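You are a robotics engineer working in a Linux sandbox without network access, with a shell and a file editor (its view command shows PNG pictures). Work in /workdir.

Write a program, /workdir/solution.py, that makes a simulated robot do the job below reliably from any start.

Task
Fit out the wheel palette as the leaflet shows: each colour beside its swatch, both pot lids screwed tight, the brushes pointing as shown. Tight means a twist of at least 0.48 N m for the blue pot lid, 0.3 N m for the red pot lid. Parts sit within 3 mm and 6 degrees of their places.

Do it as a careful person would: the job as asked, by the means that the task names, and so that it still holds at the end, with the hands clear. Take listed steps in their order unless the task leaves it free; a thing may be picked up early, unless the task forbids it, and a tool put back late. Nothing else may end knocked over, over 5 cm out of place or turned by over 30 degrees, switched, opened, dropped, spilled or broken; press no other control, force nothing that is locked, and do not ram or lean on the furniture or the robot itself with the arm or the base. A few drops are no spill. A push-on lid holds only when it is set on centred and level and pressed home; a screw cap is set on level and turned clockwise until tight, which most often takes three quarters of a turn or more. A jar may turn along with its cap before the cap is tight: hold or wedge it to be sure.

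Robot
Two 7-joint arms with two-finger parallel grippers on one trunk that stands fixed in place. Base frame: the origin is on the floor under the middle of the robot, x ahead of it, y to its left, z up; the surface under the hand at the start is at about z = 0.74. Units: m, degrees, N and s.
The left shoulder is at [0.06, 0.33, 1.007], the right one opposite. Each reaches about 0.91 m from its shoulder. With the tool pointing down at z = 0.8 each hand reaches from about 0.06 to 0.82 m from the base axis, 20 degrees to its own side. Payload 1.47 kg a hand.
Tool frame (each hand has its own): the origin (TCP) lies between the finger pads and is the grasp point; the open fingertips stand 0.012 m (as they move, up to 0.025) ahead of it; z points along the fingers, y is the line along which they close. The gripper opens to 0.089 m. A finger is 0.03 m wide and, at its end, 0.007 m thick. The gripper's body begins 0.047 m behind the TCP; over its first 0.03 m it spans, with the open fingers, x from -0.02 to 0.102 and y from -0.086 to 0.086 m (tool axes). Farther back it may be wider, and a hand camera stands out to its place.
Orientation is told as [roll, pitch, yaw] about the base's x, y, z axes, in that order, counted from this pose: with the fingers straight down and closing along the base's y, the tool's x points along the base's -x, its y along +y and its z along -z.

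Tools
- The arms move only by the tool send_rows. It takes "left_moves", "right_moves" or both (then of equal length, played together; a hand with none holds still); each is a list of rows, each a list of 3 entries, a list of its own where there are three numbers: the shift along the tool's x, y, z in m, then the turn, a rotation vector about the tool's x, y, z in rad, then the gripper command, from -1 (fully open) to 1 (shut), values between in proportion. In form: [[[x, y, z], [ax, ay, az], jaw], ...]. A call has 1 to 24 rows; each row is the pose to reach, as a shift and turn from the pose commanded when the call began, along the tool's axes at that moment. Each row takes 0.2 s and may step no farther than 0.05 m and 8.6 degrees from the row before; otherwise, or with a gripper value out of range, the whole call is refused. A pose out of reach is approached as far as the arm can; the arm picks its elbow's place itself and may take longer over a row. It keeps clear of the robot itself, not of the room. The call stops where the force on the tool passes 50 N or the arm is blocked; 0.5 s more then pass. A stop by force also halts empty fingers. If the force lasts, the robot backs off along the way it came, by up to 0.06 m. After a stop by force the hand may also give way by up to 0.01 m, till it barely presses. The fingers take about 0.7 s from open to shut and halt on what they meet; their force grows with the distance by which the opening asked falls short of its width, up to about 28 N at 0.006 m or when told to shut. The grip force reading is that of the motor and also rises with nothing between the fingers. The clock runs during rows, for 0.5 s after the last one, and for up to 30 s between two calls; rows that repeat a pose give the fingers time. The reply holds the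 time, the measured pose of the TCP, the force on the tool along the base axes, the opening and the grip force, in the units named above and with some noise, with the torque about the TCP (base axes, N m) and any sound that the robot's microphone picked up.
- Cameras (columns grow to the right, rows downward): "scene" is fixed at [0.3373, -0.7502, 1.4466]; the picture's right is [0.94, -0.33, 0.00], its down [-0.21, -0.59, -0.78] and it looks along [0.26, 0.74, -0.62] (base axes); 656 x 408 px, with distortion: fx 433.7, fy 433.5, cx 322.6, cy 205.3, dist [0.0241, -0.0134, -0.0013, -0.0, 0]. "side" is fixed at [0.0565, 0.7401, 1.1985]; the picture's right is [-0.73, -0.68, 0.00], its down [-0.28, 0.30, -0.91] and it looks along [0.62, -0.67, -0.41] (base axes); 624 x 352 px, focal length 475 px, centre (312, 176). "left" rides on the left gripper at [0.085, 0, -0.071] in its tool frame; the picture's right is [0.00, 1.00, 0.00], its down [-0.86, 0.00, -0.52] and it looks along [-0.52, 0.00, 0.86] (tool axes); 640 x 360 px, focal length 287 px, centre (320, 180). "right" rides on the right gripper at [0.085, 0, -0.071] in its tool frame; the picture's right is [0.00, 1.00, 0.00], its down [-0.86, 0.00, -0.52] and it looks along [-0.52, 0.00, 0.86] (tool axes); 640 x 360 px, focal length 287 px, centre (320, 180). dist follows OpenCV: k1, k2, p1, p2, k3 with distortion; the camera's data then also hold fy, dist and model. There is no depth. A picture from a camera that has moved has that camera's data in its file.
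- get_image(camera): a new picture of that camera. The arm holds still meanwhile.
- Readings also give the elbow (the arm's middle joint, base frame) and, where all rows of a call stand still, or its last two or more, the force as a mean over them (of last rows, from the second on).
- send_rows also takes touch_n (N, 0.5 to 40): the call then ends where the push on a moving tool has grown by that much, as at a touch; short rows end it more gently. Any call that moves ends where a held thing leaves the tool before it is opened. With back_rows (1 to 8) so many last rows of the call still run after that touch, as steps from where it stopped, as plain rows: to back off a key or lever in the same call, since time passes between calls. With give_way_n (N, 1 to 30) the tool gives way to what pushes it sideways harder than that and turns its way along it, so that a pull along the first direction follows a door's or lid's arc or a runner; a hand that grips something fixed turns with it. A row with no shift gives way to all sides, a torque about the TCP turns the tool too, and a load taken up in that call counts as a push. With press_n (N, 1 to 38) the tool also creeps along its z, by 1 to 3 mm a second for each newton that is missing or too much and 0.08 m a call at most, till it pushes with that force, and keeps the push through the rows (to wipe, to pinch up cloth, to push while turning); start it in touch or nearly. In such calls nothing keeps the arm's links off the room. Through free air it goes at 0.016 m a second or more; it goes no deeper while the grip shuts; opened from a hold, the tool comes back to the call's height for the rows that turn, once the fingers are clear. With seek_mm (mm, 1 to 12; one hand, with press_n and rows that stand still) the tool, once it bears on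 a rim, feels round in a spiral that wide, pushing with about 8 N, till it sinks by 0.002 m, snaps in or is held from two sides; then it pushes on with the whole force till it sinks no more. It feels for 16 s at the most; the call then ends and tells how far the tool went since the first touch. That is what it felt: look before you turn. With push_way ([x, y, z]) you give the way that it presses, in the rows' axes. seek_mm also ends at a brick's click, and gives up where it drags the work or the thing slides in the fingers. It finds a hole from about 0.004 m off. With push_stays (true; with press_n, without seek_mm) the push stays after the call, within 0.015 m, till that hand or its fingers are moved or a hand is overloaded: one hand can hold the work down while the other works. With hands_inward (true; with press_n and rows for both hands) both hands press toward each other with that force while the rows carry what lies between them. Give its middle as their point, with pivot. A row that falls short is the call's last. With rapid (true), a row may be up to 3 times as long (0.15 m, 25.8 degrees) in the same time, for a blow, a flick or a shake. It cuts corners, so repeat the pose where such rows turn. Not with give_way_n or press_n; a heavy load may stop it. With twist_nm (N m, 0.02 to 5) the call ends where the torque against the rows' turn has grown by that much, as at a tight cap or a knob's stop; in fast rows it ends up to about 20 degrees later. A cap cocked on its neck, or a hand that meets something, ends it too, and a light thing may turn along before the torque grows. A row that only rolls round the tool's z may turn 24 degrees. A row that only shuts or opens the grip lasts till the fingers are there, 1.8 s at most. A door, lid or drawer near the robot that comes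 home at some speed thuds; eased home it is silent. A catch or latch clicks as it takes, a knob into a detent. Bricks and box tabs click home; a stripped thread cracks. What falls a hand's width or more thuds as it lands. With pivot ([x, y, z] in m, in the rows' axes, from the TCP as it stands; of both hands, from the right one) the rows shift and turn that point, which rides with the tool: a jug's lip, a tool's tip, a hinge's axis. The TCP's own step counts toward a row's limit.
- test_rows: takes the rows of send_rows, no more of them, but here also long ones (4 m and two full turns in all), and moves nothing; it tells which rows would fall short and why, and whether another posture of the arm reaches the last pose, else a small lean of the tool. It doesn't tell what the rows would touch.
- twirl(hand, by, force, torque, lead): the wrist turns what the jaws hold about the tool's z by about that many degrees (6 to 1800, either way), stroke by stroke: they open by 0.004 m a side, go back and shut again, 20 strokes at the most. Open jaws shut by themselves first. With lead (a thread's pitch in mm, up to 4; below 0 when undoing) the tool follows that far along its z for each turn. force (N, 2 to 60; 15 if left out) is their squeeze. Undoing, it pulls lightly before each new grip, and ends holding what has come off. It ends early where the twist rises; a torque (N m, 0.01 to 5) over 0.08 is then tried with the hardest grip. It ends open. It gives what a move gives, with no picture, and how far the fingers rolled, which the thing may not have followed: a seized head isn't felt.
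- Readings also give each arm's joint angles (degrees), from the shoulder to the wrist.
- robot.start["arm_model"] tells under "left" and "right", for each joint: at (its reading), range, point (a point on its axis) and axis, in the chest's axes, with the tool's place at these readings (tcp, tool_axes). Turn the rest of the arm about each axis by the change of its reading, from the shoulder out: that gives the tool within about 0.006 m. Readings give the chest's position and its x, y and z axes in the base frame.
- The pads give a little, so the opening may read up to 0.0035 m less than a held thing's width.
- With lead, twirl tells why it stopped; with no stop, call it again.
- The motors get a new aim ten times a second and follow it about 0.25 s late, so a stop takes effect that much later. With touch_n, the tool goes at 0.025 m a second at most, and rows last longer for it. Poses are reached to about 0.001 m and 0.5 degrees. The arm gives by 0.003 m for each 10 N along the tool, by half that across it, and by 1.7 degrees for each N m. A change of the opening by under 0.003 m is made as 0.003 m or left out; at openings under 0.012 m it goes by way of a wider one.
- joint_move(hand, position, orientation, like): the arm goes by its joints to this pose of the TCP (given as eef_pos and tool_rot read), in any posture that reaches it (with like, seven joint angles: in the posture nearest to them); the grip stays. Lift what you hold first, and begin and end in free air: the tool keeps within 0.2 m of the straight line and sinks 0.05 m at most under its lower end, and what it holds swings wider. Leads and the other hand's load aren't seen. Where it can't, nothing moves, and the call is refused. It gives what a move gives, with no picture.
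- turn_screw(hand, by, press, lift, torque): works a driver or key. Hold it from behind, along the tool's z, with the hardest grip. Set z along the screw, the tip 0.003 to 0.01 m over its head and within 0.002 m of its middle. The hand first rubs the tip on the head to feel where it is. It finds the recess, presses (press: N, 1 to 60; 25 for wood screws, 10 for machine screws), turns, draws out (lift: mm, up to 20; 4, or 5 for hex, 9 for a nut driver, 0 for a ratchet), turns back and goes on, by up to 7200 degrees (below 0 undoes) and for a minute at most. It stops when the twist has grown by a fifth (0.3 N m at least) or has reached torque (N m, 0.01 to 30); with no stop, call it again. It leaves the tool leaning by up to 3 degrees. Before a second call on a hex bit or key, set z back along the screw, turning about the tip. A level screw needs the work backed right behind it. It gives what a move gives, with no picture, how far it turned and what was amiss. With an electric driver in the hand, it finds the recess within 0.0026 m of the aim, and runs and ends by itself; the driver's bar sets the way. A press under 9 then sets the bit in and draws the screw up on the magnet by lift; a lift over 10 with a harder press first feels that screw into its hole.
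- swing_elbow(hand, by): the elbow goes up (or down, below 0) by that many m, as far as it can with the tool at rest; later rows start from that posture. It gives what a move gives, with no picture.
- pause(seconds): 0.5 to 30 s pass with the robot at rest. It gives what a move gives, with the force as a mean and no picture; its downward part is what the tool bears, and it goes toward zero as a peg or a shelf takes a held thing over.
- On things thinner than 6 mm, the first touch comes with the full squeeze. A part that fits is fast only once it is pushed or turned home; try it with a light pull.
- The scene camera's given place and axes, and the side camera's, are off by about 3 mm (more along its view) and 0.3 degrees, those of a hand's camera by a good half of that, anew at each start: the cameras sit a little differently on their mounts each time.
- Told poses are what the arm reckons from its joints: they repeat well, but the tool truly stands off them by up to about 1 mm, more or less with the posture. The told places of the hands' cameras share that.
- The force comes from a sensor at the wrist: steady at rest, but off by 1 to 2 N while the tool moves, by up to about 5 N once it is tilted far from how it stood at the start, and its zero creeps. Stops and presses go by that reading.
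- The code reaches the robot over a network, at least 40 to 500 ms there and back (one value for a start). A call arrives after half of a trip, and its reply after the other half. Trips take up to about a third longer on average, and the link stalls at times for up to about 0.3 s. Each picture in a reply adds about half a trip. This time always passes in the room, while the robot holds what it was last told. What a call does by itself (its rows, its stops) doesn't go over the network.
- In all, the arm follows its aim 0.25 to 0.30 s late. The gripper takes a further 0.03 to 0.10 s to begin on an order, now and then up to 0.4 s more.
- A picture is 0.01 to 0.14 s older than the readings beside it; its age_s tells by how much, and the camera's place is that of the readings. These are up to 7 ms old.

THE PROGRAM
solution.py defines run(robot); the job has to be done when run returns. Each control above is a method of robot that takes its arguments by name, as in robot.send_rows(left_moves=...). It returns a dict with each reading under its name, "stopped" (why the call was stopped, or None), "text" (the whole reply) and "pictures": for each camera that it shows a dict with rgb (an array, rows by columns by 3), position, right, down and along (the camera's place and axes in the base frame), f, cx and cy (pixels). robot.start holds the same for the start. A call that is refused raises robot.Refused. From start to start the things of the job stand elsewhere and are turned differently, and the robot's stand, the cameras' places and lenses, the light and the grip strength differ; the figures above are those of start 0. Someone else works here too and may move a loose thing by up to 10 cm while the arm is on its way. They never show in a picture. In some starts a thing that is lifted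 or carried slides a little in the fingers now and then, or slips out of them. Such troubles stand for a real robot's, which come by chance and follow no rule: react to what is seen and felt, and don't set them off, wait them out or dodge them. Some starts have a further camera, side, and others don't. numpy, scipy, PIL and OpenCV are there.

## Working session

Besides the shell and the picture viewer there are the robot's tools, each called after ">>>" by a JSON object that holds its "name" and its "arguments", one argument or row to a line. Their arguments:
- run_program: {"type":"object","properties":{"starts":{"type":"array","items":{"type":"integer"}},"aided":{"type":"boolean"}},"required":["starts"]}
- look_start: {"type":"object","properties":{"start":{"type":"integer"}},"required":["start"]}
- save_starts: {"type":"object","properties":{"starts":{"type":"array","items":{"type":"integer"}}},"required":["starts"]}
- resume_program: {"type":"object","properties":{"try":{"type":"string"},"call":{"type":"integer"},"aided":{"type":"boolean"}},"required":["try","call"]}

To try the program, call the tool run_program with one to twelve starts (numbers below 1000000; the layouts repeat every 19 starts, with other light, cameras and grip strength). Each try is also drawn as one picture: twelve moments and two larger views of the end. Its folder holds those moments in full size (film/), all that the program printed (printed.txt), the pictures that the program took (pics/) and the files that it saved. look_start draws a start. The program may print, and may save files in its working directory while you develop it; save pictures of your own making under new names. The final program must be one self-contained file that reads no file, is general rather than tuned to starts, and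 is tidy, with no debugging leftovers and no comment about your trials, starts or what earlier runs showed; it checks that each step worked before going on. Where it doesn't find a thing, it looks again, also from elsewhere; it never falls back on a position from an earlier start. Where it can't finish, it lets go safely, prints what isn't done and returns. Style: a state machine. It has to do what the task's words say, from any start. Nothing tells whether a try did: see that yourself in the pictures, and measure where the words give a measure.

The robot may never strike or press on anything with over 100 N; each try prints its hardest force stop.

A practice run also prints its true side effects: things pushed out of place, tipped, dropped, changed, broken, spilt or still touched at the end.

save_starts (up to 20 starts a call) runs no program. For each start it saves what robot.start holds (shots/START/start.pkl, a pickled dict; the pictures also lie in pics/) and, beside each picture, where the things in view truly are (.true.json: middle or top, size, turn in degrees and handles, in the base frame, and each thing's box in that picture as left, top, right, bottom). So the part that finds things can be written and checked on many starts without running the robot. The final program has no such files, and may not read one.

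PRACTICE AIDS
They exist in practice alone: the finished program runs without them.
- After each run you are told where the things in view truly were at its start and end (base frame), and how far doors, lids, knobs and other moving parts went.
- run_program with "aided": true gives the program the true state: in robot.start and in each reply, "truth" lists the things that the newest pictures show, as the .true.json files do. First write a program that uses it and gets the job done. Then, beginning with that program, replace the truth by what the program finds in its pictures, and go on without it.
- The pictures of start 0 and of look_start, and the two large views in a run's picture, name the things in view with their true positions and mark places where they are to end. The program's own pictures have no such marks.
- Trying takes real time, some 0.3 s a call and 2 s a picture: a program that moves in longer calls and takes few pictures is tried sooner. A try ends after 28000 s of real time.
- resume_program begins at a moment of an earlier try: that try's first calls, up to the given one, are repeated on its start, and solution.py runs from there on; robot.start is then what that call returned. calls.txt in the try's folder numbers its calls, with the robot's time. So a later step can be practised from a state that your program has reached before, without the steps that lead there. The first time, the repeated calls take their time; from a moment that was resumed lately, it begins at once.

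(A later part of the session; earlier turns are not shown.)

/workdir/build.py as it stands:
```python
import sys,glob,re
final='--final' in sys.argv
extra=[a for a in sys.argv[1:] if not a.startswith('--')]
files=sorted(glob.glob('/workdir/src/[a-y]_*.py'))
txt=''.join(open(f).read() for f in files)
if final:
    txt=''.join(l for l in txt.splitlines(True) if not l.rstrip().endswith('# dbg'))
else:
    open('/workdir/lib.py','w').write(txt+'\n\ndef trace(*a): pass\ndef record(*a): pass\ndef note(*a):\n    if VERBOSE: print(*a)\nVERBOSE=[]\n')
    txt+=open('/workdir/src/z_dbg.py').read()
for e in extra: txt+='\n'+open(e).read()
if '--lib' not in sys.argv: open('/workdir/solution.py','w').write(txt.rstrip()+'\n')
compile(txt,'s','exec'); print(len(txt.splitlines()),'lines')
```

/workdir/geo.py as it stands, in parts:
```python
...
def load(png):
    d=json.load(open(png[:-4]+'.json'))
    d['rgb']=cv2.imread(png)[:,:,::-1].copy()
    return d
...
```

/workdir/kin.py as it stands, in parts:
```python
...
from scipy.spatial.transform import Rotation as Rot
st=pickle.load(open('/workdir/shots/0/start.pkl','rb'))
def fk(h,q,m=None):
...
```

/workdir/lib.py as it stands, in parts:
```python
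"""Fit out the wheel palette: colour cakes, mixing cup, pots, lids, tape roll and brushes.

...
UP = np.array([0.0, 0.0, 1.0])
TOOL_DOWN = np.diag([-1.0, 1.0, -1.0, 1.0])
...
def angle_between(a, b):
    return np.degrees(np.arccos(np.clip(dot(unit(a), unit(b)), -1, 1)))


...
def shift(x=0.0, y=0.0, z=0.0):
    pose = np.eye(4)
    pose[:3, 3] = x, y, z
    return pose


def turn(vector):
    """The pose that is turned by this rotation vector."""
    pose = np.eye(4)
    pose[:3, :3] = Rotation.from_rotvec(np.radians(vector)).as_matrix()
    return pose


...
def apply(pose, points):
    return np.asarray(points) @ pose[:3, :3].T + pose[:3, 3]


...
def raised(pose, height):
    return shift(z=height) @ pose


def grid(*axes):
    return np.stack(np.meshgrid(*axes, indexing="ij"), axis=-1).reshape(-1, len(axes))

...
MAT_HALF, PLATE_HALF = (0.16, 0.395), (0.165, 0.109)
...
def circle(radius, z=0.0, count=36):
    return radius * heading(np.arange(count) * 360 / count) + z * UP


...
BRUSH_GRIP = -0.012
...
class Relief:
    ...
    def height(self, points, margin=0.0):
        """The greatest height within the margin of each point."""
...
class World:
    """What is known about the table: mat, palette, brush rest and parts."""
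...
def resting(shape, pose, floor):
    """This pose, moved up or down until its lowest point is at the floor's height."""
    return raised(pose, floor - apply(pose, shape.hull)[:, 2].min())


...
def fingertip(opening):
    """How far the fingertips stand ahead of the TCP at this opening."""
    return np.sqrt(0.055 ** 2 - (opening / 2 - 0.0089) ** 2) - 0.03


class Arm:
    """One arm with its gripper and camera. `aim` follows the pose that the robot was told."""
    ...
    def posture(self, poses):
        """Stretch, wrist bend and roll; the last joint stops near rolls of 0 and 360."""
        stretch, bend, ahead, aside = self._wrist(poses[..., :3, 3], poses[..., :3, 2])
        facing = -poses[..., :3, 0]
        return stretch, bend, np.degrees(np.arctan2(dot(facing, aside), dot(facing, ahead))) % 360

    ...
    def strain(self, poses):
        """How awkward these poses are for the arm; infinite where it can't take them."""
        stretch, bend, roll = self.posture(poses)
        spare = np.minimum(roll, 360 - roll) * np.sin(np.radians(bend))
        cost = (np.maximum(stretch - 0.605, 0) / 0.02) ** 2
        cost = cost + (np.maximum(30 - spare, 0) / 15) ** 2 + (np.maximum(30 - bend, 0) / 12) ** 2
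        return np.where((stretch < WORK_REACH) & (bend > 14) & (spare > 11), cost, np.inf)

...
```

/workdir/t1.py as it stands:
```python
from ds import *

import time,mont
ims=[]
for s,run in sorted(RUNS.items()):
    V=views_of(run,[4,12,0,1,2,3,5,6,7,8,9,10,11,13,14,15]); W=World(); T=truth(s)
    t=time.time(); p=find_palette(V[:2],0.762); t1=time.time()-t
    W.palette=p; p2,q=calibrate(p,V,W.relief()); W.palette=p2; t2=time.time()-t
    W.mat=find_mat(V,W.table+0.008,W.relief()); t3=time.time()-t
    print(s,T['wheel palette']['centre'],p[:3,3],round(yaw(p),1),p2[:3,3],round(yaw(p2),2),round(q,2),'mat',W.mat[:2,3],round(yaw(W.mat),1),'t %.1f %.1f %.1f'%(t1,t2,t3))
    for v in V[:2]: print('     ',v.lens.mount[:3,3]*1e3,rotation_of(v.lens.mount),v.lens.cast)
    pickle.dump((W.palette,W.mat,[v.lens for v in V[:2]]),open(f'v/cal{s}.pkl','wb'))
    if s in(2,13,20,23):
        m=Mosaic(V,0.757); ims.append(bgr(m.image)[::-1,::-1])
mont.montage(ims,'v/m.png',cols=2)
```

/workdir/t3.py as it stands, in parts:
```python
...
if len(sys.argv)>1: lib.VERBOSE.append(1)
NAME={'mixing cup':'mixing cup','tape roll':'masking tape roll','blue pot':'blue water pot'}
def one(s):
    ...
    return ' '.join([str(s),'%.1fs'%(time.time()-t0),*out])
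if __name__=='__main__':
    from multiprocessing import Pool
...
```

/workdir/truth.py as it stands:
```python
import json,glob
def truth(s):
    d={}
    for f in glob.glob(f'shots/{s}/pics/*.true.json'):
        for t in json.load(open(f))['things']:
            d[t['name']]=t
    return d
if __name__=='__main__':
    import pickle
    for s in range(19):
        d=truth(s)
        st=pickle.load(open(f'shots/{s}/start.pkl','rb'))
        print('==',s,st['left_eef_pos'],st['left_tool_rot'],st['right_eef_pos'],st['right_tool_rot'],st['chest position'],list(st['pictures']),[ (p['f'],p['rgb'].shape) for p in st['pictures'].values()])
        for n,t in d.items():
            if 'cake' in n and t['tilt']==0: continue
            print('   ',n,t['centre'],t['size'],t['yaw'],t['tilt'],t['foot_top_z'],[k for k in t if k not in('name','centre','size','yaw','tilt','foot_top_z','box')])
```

```bash
cd /workdir
ls runs/006_start0; cut -c1-250 runs/006_start0/printed.txt | sed -n '22,60p' | sed 's/stopped in row/SIR/; s/, the commanded.*//' | cut -c1-190
cat > src/e_plan.py <<'EOF'

# ---------------------------------------------------------------------------- planning

PICK_PLAY, PLACE_PLAY = 0.010, 0.005    # how much wider than a part the fingers open
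TRAVEL_HEIGHT = 0.063                   # over the table; clear of any loose part


def gripper_points(width, play):
    """Points on the underside of the gripper as it opens from this width by the play."""
    ends = [(width / 2, 0.0), ((width + play) / 2 + 0.002, 0.0)]
    flank = [((width + play) / 2 + out, back)
             for out, back in ((0.007, 0.0), (0.0085, 0.017), (0.01, 0.035), (0.02, 0.046), (0.033, 0.057))]
    fingers = [(x, side * y, fingertip(width) - back)
               for x in np.linspace(-0.015, 0.015, 5) for side in (-1, 1) for y, back in ends + flank]
    half = (width + play) / 2 + 0.042
    body = grid(np.linspace(-0.02, 0.102, 7), np.linspace(-half, half, 7), [-0.047])
    return np.vstack([fingers, body, grid([-0.05], (-0.04, 0.0, 0.04), (-0.08, -0.11, -0.14))])


def carried(poses, points):
    return np.einsum("nij,kj->nki", poses[:, :3, :3], points) + poses[:, None, :3, 3]


def headroom(poses, points, relief, margin):
    """For each tool pose, the least height of the tool's points over the relief."""
    world = carried(poses, points)
    return np.min(world[..., 2] - relief.height(world, margin), axis=1)


def grasps_of(shape):
    """Tool poses on a part in its own frame, and their costs."""
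    poses, costs = [], []
    for rank, grip in enumerate(shape.grips):
        for lean in np.arange(-30, 31, 5) if shape.lying else np.arange(-75, 76, 5):
            if shape.lying:
                tips = [shift(z=BRUSH_GRIP) @ turn((0, lean + way, 0)) @ TOOL_DOWN @ shift(z=grip) for way in (90, -90)]
            else:   # a leaning finger holds the part near its lower corner
                tip = shift(z=grip) @ turn((0, lean, 0)) @ TOOL_DOWN @ shift(x=0.007 * np.clip(lean / 20, -1, 1))
                tips = [turn(UP * spin) @ tip for spin in (range(0, 90, 5) if shape.foot else (0,))]
            poses += [tip @ shift(z=-fingertip(shape.grip_width)) for tip in tips]
            costs += [1.2 * rank + (lean / 15) ** 2] * len(tips)
    return np.array(poses), np.array(costs)


def spins_of(shape):
    """The turns about a part's axis that leave it looking the same."""
    return np.array([turn(UP * spin) for spin in range(0, 360, 90 if shape.foot else 5)])


def pose_costs(arm, shape, poses, relief, picking):
    """What it costs the arm to pick or place a part with these tool poses; infinite if it can't."""
    flat = poses.reshape(-1, 4, 4)
    tilt = angle_between(flat[:, :3, 2], -UP)
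    costs = np.maximum(arm.strain(flat), arm.strain(raised(flat, 0.045))) + (tilt / 25) ** 2
    costs += abs(arm.posture(flat)[2] - 80) / 400 + (flat[:, 2, 1] / 0.2) ** 2
    costs[tilt > 55] = np.inf
    points = gripper_points(shape.grip_width, PICK_PLAY if picking else PLACE_PLAY)
    left = np.isfinite(costs)
    for margin, room, fine in ((0.001, 0.0008, np.inf), (0.002, 0.001, 3.0), (0.004 + 0.002 * picking, 0.0018, 1.5)):
        if left.any():
            costs[left] += np.where(headroom(flat[left], points, relief, margin) < room, fine, 0.0)
    return costs.reshape(poses.shape[:-2])


def cheapest_spins(arm, shape, pose, grasps, relief, picking):
    """For each grasp, the cheapest tool pose on a part that has this pose, and its cost."""
    poses = pose @ spins_of(shape)[None] @ grasps[:, None]
    costs = pose_costs(arm, shape, poses, relief, picking)
    best = np.arange(len(grasps)), costs.argmin(axis=1)
    return poses[best], costs[best]


@dataclass
class Transfer:
    """One arm's way of taking a part and putting it down."""
    arm: Arm
    pick: np.ndarray
    place: np.ndarray
    goal: np.ndarray          # the part's pose afterwards
    cost: float
    final: bool = True        # the goal is the part's place on the palette


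def plan_transfer(arms, shape, start, goal, relief):
    """The cheapest way of taking a part from one pose to another, or None."""
    grasps, grasp_costs = grasps_of(shape)
    best = None
    for arm in arms:
        picks, pick_costs = cheapest_spins(arm, shape, start, grasps, relief, True)
        usable = np.isfinite(pick_costs)
        if usable.any():
            places, place_costs = cheapest_spins(arm, shape, goal, grasps[usable], relief, False)
            costs = (grasp_costs + pick_costs)[usable] + place_costs
            k = costs.argmin()
            if costs[k] < (best.cost if best else np.inf):
                best = Transfer(arm, picks[usable][k], places[k], goal, costs[k])
    return best


def free_spots(world, part, relief, near):
    """Poses on clear, level ground where the part may wait, the nearest to these points first."""
    shape = part.shape
    points = apply(world.mat, grid(np.arange(-0.27, 0.12, 0.02), np.arange(-0.36, 0.37, 0.02), [0.0]))
    points[:, 2] = relief.height(points)
    detour = sum(np.linalg.norm(points - point, axis=1) for point in near) + 0.3 * abs(points[:, 0] - 0.5)
    spots = []
    for point in points[np.argsort(detour)]:
        for yaw in (0, 90, 180, 270) if shape.lying else (0,):
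            pose = shift(*point) @ turn(UP * yaw) @ turn((-90 * shape.lying, 0, 0))
            heights = apply(pose, np.vstack([shape.hull, np.outer(np.linspace(shape.z[0], shape.z[-1], 12), UP)]))
            level = np.ptp(relief.height(heights + circle(0.008, count=4)[:, None])) < 0.001
            if level and point[2] < world.table + 0.01 and relief.height(heights, 0.025).max() < world.table + 0.01:
                if all(np.linalg.norm(point - spot[:3, 3]) > 0.05 or yaw for spot in spots):
                    spots.append(resting(shape, pose, point[2]))
        if len(spots) >= 16:
            break
    return spots


def plan_part(arms, world, part):
    """The next transfer of a part: to its place, or by way of a free spot if that is much easier."""
    shape, relief, goal = part.shape, world.relief(without=part), world.goal(part)
    best = plan_transfer(arms, shape, part.pose, goal, relief)
    lowest = best.cost if best else np.inf
    if lowest > 9 and world.mat is not None:
        for spot in free_spots(world, part, relief, (part.middle, goal[:3, 3])):
            first = plan_transfer(arms, shape, part.pose, spot, relief)
            second = first and plan_transfer(arms, shape, spot, goal, relief)
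            if second and first.cost / 2 + second.cost + 4 < lowest:
                best, lowest, first.final = first, first.cost / 2 + second.cost + 4, False
                if lowest < 9:
                    break
    return best


def plan_stroke(arms, lid, relief):
    """The arm and the tool poses, 5 degrees apart, for the best clockwise stroke on a lid."""
    grasps, grasp_costs = grasps_of(lid.shape)
    poses = lid.pose @ spins_of(lid.shape)[None, ::-1] @ grasps[:, None]
    best, lowest = None, np.inf
    for arm in arms:
        costs = pose_costs(arm, lid.shape, poses, relief, True) + grasp_costs[:, None]
        costs[abs(arm.posture(poses)[2] - 180) > 150] = np.inf
        for steps in (24, 18, 12, 8):
            worst = np.max([np.roll(costs, -k, axis=1) for k in range(steps + 1)], axis=0) + 48 / steps
            grasp, first = np.unravel_index(worst.argmin(), worst.shape)
            if worst.min() < lowest:
                best, lowest = (arm, poses[grasp, first], 5 * steps), worst.min()
    return best

EOF
python build.py --lib; cat > t5.py <<'EOF'
from ds import *
import time,sys
class FR: 
    start=pickle.load(open('shots/0/start.pkl','rb'))
arms=[Arm(FR,'left'),Arm(FR,'right')]
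NAME={'mixing cup':'mixing cup','tape roll':'masking tape roll','blue pot':'blue water pot'}
def world(s):
    T=truth(s); W=World(); t=T['wheel palette']; W.palette=shift(*t['centre'][:2],0.762)@turn(UP*t['yaw'])
    bp=np.array(T['blue water pot']['centre']); c=bp-(0.1245,-0.213,0); W.mat=shift(*c[:2],0.748)
    for p in W.parts:
        n=NAME.get(p.name,p.name.replace('cake','colour cake'))
        if n in T:
            m=np.array(T[n]['centre']); d=(m-W.mat[:3,3])[:2]; e=abs(d)-MAT_HALF; k=e.argmax(); o=np.zeros(3); o[k]=np.sign(d[k])
            p.pose=shift(*m)@turn(np.cross(UP,o)*T[n]['tilt'])@shift(*-p.shape.middle)
        else:
            o={'red pot':(0.1245,-0.29),'red lid':(0.04,-0.213),'blue lid':(0.04,-0.29),'red brush':(-0.098,-0.295),'black brush':(-0.053,-0.295)}[p.name]
            p.pose=shift(*(c[:2]+o),0.771 if p.shape.lying else 0.748)@turn((-90*p.shape.lying,0,0))
            if p.shape.lying: W.rests.append(shift(*p.pose[:3,3]))
    return W
def desc(tr,p):
    g=np.linalg.inv(p.pose)@tr.pick
    return f"{tr.arm.side[0]}{'' if tr.final else '*'} c{tr.cost:.1f} t{angle_between(tr.pick[:3,2],-UP):.0f}/{angle_between(tr.place[:3,2],-UP):.0f} r{tr.arm.posture(tr.pick)[2]:.0f}/{tr.arm.posture(tr.place)[2]:.0f} s{tr.arm.posture(tr.pick)[0]*1e3:.0f}/{tr.arm.posture(tr.place)[0]*1e3:.0f}"
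def one(s):
    W=world(s); out=[]; t0=time.time()
    for p in sorted(W.parts,key=lambda p:(p.step,-W.goal(p)[0,3])):
        for it in range(4):
            tr=plan_part(arms,W,p)
            if tr is None: out.append(f'!!{p.name} NONE'); break
            if tr.cost>2.5 or not tr.final or it: out.append(f'[{p.name}: {desc(tr,p)}]')
            p.pose=tr.goal
            if tr.final: break
        p.pose=W.goal(p)
        if p.torque:
            st=plan_stroke(arms,p,W.relief(without=p))
            if st is None or st[2]<120 or angle_between(st[1][:3,2],-UP)>1: out.append(f'<stroke {p.name} '+('NONE' if st is None else f'{st[0].side} t{angle_between(st[1][:3,2],-UP):.0f} {st[2]} r{st[0].posture(st[1])[2]:.0f}')+'>')
    return ' '.join([str(s),'%.0fs'%(time.time()-t0)]+out)
if __name__=='__main__':
    from multiprocessing import Pool
    cv2.setNumThreads(1)
    for r in Pool(2).imap(one,[int(a) for a in sys.argv[1:]] or range(19)): print(r)
EOF
export OMP_NUM_THREADS=1 OPENBLAS_NUM_THREADS=1; python t5.py | sed 's/ cake//g'
```

```text
calls.txt
film
film.png
pics
printed.txt
solution.py
go [ 0.695  -0.078   0.8264] 74.4 [0.6949, -0.078, 0.8262] [-0.1, 0.1, -59.9] F [-0.2, 0.5, 0.9] M [0.13, -0.01, 0.0] w 0.0464 27.7 j7 -106.5  
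go [ 0.695  -0.078   0.8263] 75.3 [0.6949, -0.0781, 0.8262] [-0.1, 0.2, -74.8] F [0.1, 0.0, 0.0] M [0.02, -0.01, 0.03] w 0.0464 27.1 j7 -92.5  
go [ 0.695  -0.078   0.8262] 76.3 [0.695, -0.0782, 0.826] [-0.1, 0.3, -90.1] F [0.1, 0.2, 0.0] M [0.02, 0.03, 0.04] w 0.0464 27.5 j7 -78.0  
go [ 0.695 -0.078  0.826] 77.2 [0.6951, -0.0778, 0.826] [-0.2, -0.1, -104.8] F [-0.2, 0.1, 0.2] M [0.04, -0.01, 0.03] w 0.0464 28.2 j7 -63.7  
go [ 0.695  -0.078   0.8259] 78.2 [0.6951, -0.078, 0.8258] [-0.3, 0.0, -119.8] F [0.0, 0.3, 0.1] M [0.05, -0.03, 0.02] w 0.0464 28.4 j7 -49.6  
go [ 0.695  -0.078   0.8259] 79.3 [0.6952, -0.0781, 0.8258] [-0.3, 0.0, -119.7] F [0.1, -0.1, 0.1] M [0.01, 0.0, 0.0] w 0.0552 0.1 j7 -49.7  
go [ 0.695  -0.078   0.8259] 81.2 [0.6953, -0.0778, 0.8271] [0.1, 0.2, 0.2] F [-0.3, -0.2, -0.1] M [0.03, -0.06, -0.01] w 0.0552 0.0 j7 -162.2  
go [ 0.695  -0.078   0.8259] 82.9 [0.6955, -0.078, 0.8262] [0.1, 0.1, 0.2] F [-0.1, 0.1, 0.0] M [0.01, -0.04, 0.0] w 0.0468 27.5 j7 -162.2  
go [ 0.695  -0.078   0.8258] 83.9 [0.6953, -0.0782, 0.8261] [0.1, 0.0, -14.9] F [0.4, -0.4, -0.1] M [-0.01, -0.07, 0.04] w 0.0468 27.6 j7 -147.9  
go [ 0.695  -0.078   0.8256] 84.9 [0.6954, -0.0784, 0.826] [0.0, 0.1, -30.0] F [0.1, -1.2, 0.1] M [-0.05, -0.07, 0.04] w 0.0468 27.7 j7 -133.7  
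go [ 0.695  -0.078   0.8255] 85.9 [0.6953, -0.0787, 0.8257] [0.2, 0.0, -44.8] F [0.2, 0.0, 0.0] M [-0.01, -0.03, 0.01] w 0.0468 27.6 j7 -120.6  
go [ 0.695  -0.078   0.8254] 86.9 [0.6951, -0.0788, 0.8256] [0.1, 0.0, -59.9] F [0.0, -0.6, -0.1] M [0.0, -0.01, 0.02] w 0.0468 27.7 j7 -106.3  
go [ 0.695  -0.078   0.8253] 87.8 [0.695, -0.0789, 0.8254] [0.1, 0.0, -75.0] F [0.1, -0.2, 0.0] M [0.01, 0.02, 0.04] w 0.0468 27.2 j7 -92.0  
go [ 0.695  -0.078   0.8252] 88.7 [0.695, -0.0787, 0.8254] [-0.1, -0.1, -89.7] F [-1.1, -1.6, 0.0] M [-0.08, 0.03, 0.04] w 0.0468 27.4 j7 -77.8  
go [ 0.695 -0.078  0.825] 89.6 [0.6949, -0.0787, 0.8253] [-0.1, -0.1, -104.9] F [-0.6, -0.4, -0.3] M [-0.01, 0.02, 0.03] w 0.0468 27.8 j7 -64.4  
go [ 0.695  -0.078   0.8249] 90.6 [0.6948, -0.0785, 0.8253] [-0.1, -0.3, -119.8] F [-0.7, -1.4, -0.2] M [-0.07, 0.01, 0.03] w 0.0468 27.7 j7 -50.0  
go [ 0.695  -0.078   0.8249] 91.8 [0.6948, -0.0785, 0.8252] [-0.1, -0.2, -119.7] F [0.1, 0.1, -0.4] M [-0.01, 0.0, -0.01] w 0.0548 0.0 j7 -50.2  
go [ 0.695  -0.078   0.8249] 93.7 [0.6949, -0.0787, 0.8254] [0.0, 0.1, 0.1] F [-0.2, 0.1, 0.0] M [0.0, -0.03, -0.01] w 0.0552 0.1 j7 -161.7  
go [ 0.695  -0.078   0.8249] 95.4 [0.6948, -0.0787, 0.8255] [0.0, 0.1, 0.2] F [-0.1, 0.1, -0.1] M [0.01, -0.02, 0.0] w 0.0468 28.3 j7 -161.8  
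go [ 0.695  -0.078   0.8248] 96.3 [0.6947, -0.078, 0.8256] [0.1, 0.2, -14.9] F [0.1, -0.3, 0.0] M [0.01, -0.01, 0.03] w 0.0468 27.9 j7 -148.7  
go [ 0.695  -0.078   0.8246] 97.2 [0.6947, -0.078, 0.8254] [0.1, 0.2, -29.9] F [-0.1, 0.1, -0.1] M [-0.03, 0.01, 0.05] w 0.0468 28.0 j7 -134.5  
go [ 0.695  -0.078   0.8245] 98.4 [0.6947, -0.0779, 0.8253] [0.1, 0.2, -41.6] F [0.0, 0.2, -0.1] M [-0.02, 0.0, 0.01] w 0.0468 27.7 j7 -123.4 SIR 1 (right hand): the torque grew by the amoun
total 510
go [ 0.695  -0.078   0.8246] 99.7 [0.6947, -0.0779, 0.8253] [0.0, 0.2, -53.9] F [0.0, -0.1, -0.2] M [-0.03, 0.0, 0.7] w 0.0468 27.7 j7 -111.7  
go [ 0.695  -0.078   0.8246] 101.0 [0.6947, -0.0779, 0.8253] [0.0, 0.2, -55.8] F [0.1, -0.1, -0.2] M [-0.05, -0.02, 0.77] w 0.0468 27.2 j7 -109.9  
go [ 0.695  -0.078   0.8246] 102.4 [0.6947, -0.0778, 0.8253] [0.0, 0.1, -57.4] F [0.0, -0.1, -0.2] M [-0.06, -0.02, 0.83] w 0.0468 28.1 j7 -108.3  
go [ 0.695  -0.078   0.8246] 103.7 [0.6947, -0.0778, 0.8252] [0.0, 0.1, -59.4] F [0.1, -0.2, -0.1] M [-0.06, -0.02, 0.87] w 0.0468 28.1 j7 -106.4  
go [ 0.695  -0.078   0.8246] 105.0 [0.6947, -0.0777, 0.8252] [0.0, 0.0, -61.7] F [-0.1, -0.3, -0.4] M [-0.03, -0.04, 0.86] w 0.0468 27.7 j7 -104.2  
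go [ 0.695  -0.078   0.8246] 106.4 [0.6947, -0.0777, 0.8251] [-0.1, 0.0, -63.5] F [0.2, -0.6, -0.3] M [0.0, 0.02, 0.88] w 0.0468 27.9 j7 -102.5  
go [ 0.695  -0.078   0.8246] 107.7 [0.6947, -0.0775, 0.825] [-0.1, 0.0, -65.5] F [-0.1, -0.2, -0.2] M [-0.01, 0.0, 0.86] w 0.0464 27.9 j7 -100.5  
go [ 0.695  -0.078   0.8246] 109.0 [0.6947, -0.0774, 0.825] [-0.1, 0.0, -67.4] F [0.2, -0.1, -0.1] M [-0.01, 0.04, 0.94] w 0.0464 27.4 j7 -98.7  
time_s: 109.0
left_eef_pos: [0.3501, 0.4502, 1.05]
left_tool_rot: [0.0, 0.0, 0.0]
left_ft_force: [0.3, 0.3, 0.1]
left_mean force: [0.29, 0.24, 0.11]
left_moment: [-0.05, 0.04, 0.0]
left_width: 0.0888
left_finger_force: 0.0
1059 lines
0 10s [orange: l c3.3 t23/5 r240/138 s577/616] [purple: l c2.6 t24/0 r66/53 s628/550] [blue lid: r c2.9 t0/0 r79/82 s509/611]
1 22s [yellow: l c3.0 t5/5 r81/176 s485/625] [orange: l* c7.6 t4/30 r178/45 s629/383] [orange: r c1.6 t0/0 r78/95 s571/626] [red: l c3.7 t10/10 r81/160 s603/605] [black: r c4.3 t14/15 r74/148 s539/607]
2 11s [yellow: r c3.7 t10/10 r174/82 s613/596] [orange: l* c8.5 t8/35 r189/53 s619/454] [orange: r c0.0 t0/0 r81/83 s530/574] [purple: r c3.7 t10/10 r173/60 s612/472] [blue: l c3.6 t10/10 r167/151 s608/592] [grey: l c2.9 t5/5 r78/178 s537/624] [tape roll: r c2.9 t7/15 r165/76 s271/449]
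3 9s [yellow: l c3.0 t5/5 r79/176 s521/625] [orange: l c4.1 t10/10 r81/186 s563/613] [red: l c3.8 t10/10 r115/160 s602/605]
4 11s [yellow: r c4.3 t15/15 r160/82 s605/594] [orange: r c4.4 t15/15 r175/82 s609/570] [red: l* c0.7 t19/5 r77/82 s550/556] [red: r c3.8 t10/10 r175/108 s614/519] [purple: l c5.7 t20/20 r50/46 s604/608] [grey: l c4.8 t20/10 r251/172 s612/607]
5 10s [yellow: l c3.0 t5/5 r80/176 s471/625] [orange: l c4.1 t10/10 r80/186 s435/613] [red: l c3.7 t10/10 r79/160 s492/605] [brown: l* c9.6 t8/35 r16/233 s613/603] [brown: l c0.1 t0/0 r80/43 s558/537]
6 9s [blue lid: r c3.3 t0/0 r80/82 s512/617]
7 10s [yellow: l c4.4 t15/15 r80/173 s470/607] [orange: l c5.4 t15/15 r80/152 s511/624] [red: l c5.8 t20/20 r80/58 s605/614] [black: r c3.3 t20/5 r85/140 s531/623] [brown: l* c8.9 t6/35 r182/61 s623/486] [brown: l c0.1 t0/0 r79/47 s554/558]
8 30s [red: l* c5.9 t7/30 r180/77 s610/487] [red: l c0.0 t0/0 r79/74 s566/577] [teal: r c5.4 t15/15 r175/103 s624/601] [blue: l c5.6 t1/20 r266/160 s562/611] [green: l* c0.9 t20/5 r54/81 s427/421] [green: r c4.4 t15/15 r171/89 s608/589] [purple: l c3.5 t10/10 r79/169 s589/608] [beige: l* c0.0 t0/0 r78/81 s518/430] [beige: r c0.1 t0/0 r78/118 s514/565] [grey: l c3.8 t10/10 r80/179 s466/614] [red pot: r c2.8 t15/15 r129/177 s542/619] !!red lid NONE <stroke red lid NONE>
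9 24s [yellow: l* c8.3 t8/35 r184/43 s615/411] [yellow: r c1.8 t5/5 r79/173 s564/610] [orange: l c5.6 t5/20 r266/155 s573/608] [red: l* c7.4 t5/30 r178/51 s627/388] [red: r c0.1 t0/0 r79/119 s561/567] [black: r c2.7 t5/5 r80/139 s486/623]
10 9s [yellow: l c4.4 t15/15 r79/173 s416/607] [orange: l c5.4 t15/15 r80/152 s553/624] [red: l c5.8 t20/20 r81/58 s572/614] [black: r c3.6 t23/5 r94/140 s487/623]
11 19s [yellow: l c5.4 t15/15 r33/34 s617/616] [orange: l c5.4 t15/15 r84/141 s600/624] [red: l c4.6 t10/10 r78/171 s565/621] [green: l c5.4 t4/20 r172/83 s325/460] [black: l c3.3 t5/5 r80/152 s437/628] [beige: l c8.9 t18/20 r200/66 s627/537] !!blue lid NONE <stroke blue lid NONE>
12 25s [yellow: l* c0.8 t20/5 r66/81 s480/447] [yellow: r c4.1 t10/10 r127/179 s604/617] [orange: l* c0.0 t0/0 r81/82 s560/491] [orange: r c2.3 t5/5 r78/149 s570/618] [red: l* c13.7 t18/45 r192/42 s619/517] [red: r c0.1 t0/0 r78/114 s567/600] [pink: l c8.8 t3/25 r283/179 s428/617] [purple: l c5.0 t15/15 r104/188 s605/617] [black: r c4.5 t15/15 r80/138 s480/612] [grey: l c4.3 t15/15 r80/164 s571/605] [beige: l c4.6 t15/15 r174/82 s612/591] [mixing cup: r c5.1 t11/20 r36/78 s619/533] [blue lid: r c3.7 t0/0 r80/78 s567/621]
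13 10s [yellow: l c4.4 t15/15 r81/173 s421/607] [orange: l c5.4 t15/15 r78/152 s594/624] [red: l c5.2 t4/20 r86/58 s495/614]
14 13s [yellow: l* c0.6 t17/5 r72/82 s442/459] [yellow: r c1.9 t5/5 r173/82 s612/600] [orange: l* c1.6 t10/10 r160/81 s619/549] [orange: r c1.7 t5/5 r164/83 s608/578] [red: r c5.3 t15/15 r180/105 s622/505] [purple: r c3.8 t10/10 r179/59 s615/475] [grey: l c3.4 t5/5 r82/178 s527/628]
15 10s [blue lid: r c2.9 t0/0 r79/82 s509/611]
16 16s [yellow: l* c0.0 t0/0 r79/79 s451/514] [yellow: r c0.0 t0/0 r81/78 s557/542] [orange: l c5.3 t15/15 r81/190 s498/622] [red: l c2.5 t5/5 r80/178 s551/620] [brown: r c2.9 t5/5 r33/31 s615/619] [grey: l* c7.9 t9/35 r183/55 s607/458] [grey: r c0.8 t0/0 r81/80 s557/619] [beige: r c3.6 t10/10 r84/135 s603/605]
17 7s [yellow: l c5.8 t20/20 r82/172 s483/609] [orange: l c6.5 t4/20 r259/148 s598/624] [red: l c6.5 t20/20 r79/50 s584/623] [black: l c4.5 t15/15 r80/138 s414/612] [beige: l c3.0 t5/5 r177/73 s626/554] [blue lid: r c5.5 t5/5 r78/176 s560/620] <stroke blue lid right t5 60 r144>
18 7s [yellow: l c5.8 t20/20 r80/172 s444/609] [orange: l c6.7 t20/20 r83/148 s605/624] [red: l c5.9 t3/20 r83/50 s558/623] [purple: l c5.3 t15/15 r27/59 s619/575] [teal: l c4.6 t15/15 r172/96 s613/519] [black: l c5.8 t3/20 r181/305 s326/600] [beige: l c3.2 t5/5 r176/73 s627/554] [blue lid: r c5.5 t5/5 r78/176 s560/620] <stroke blue lid right t5 60 r144>
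```

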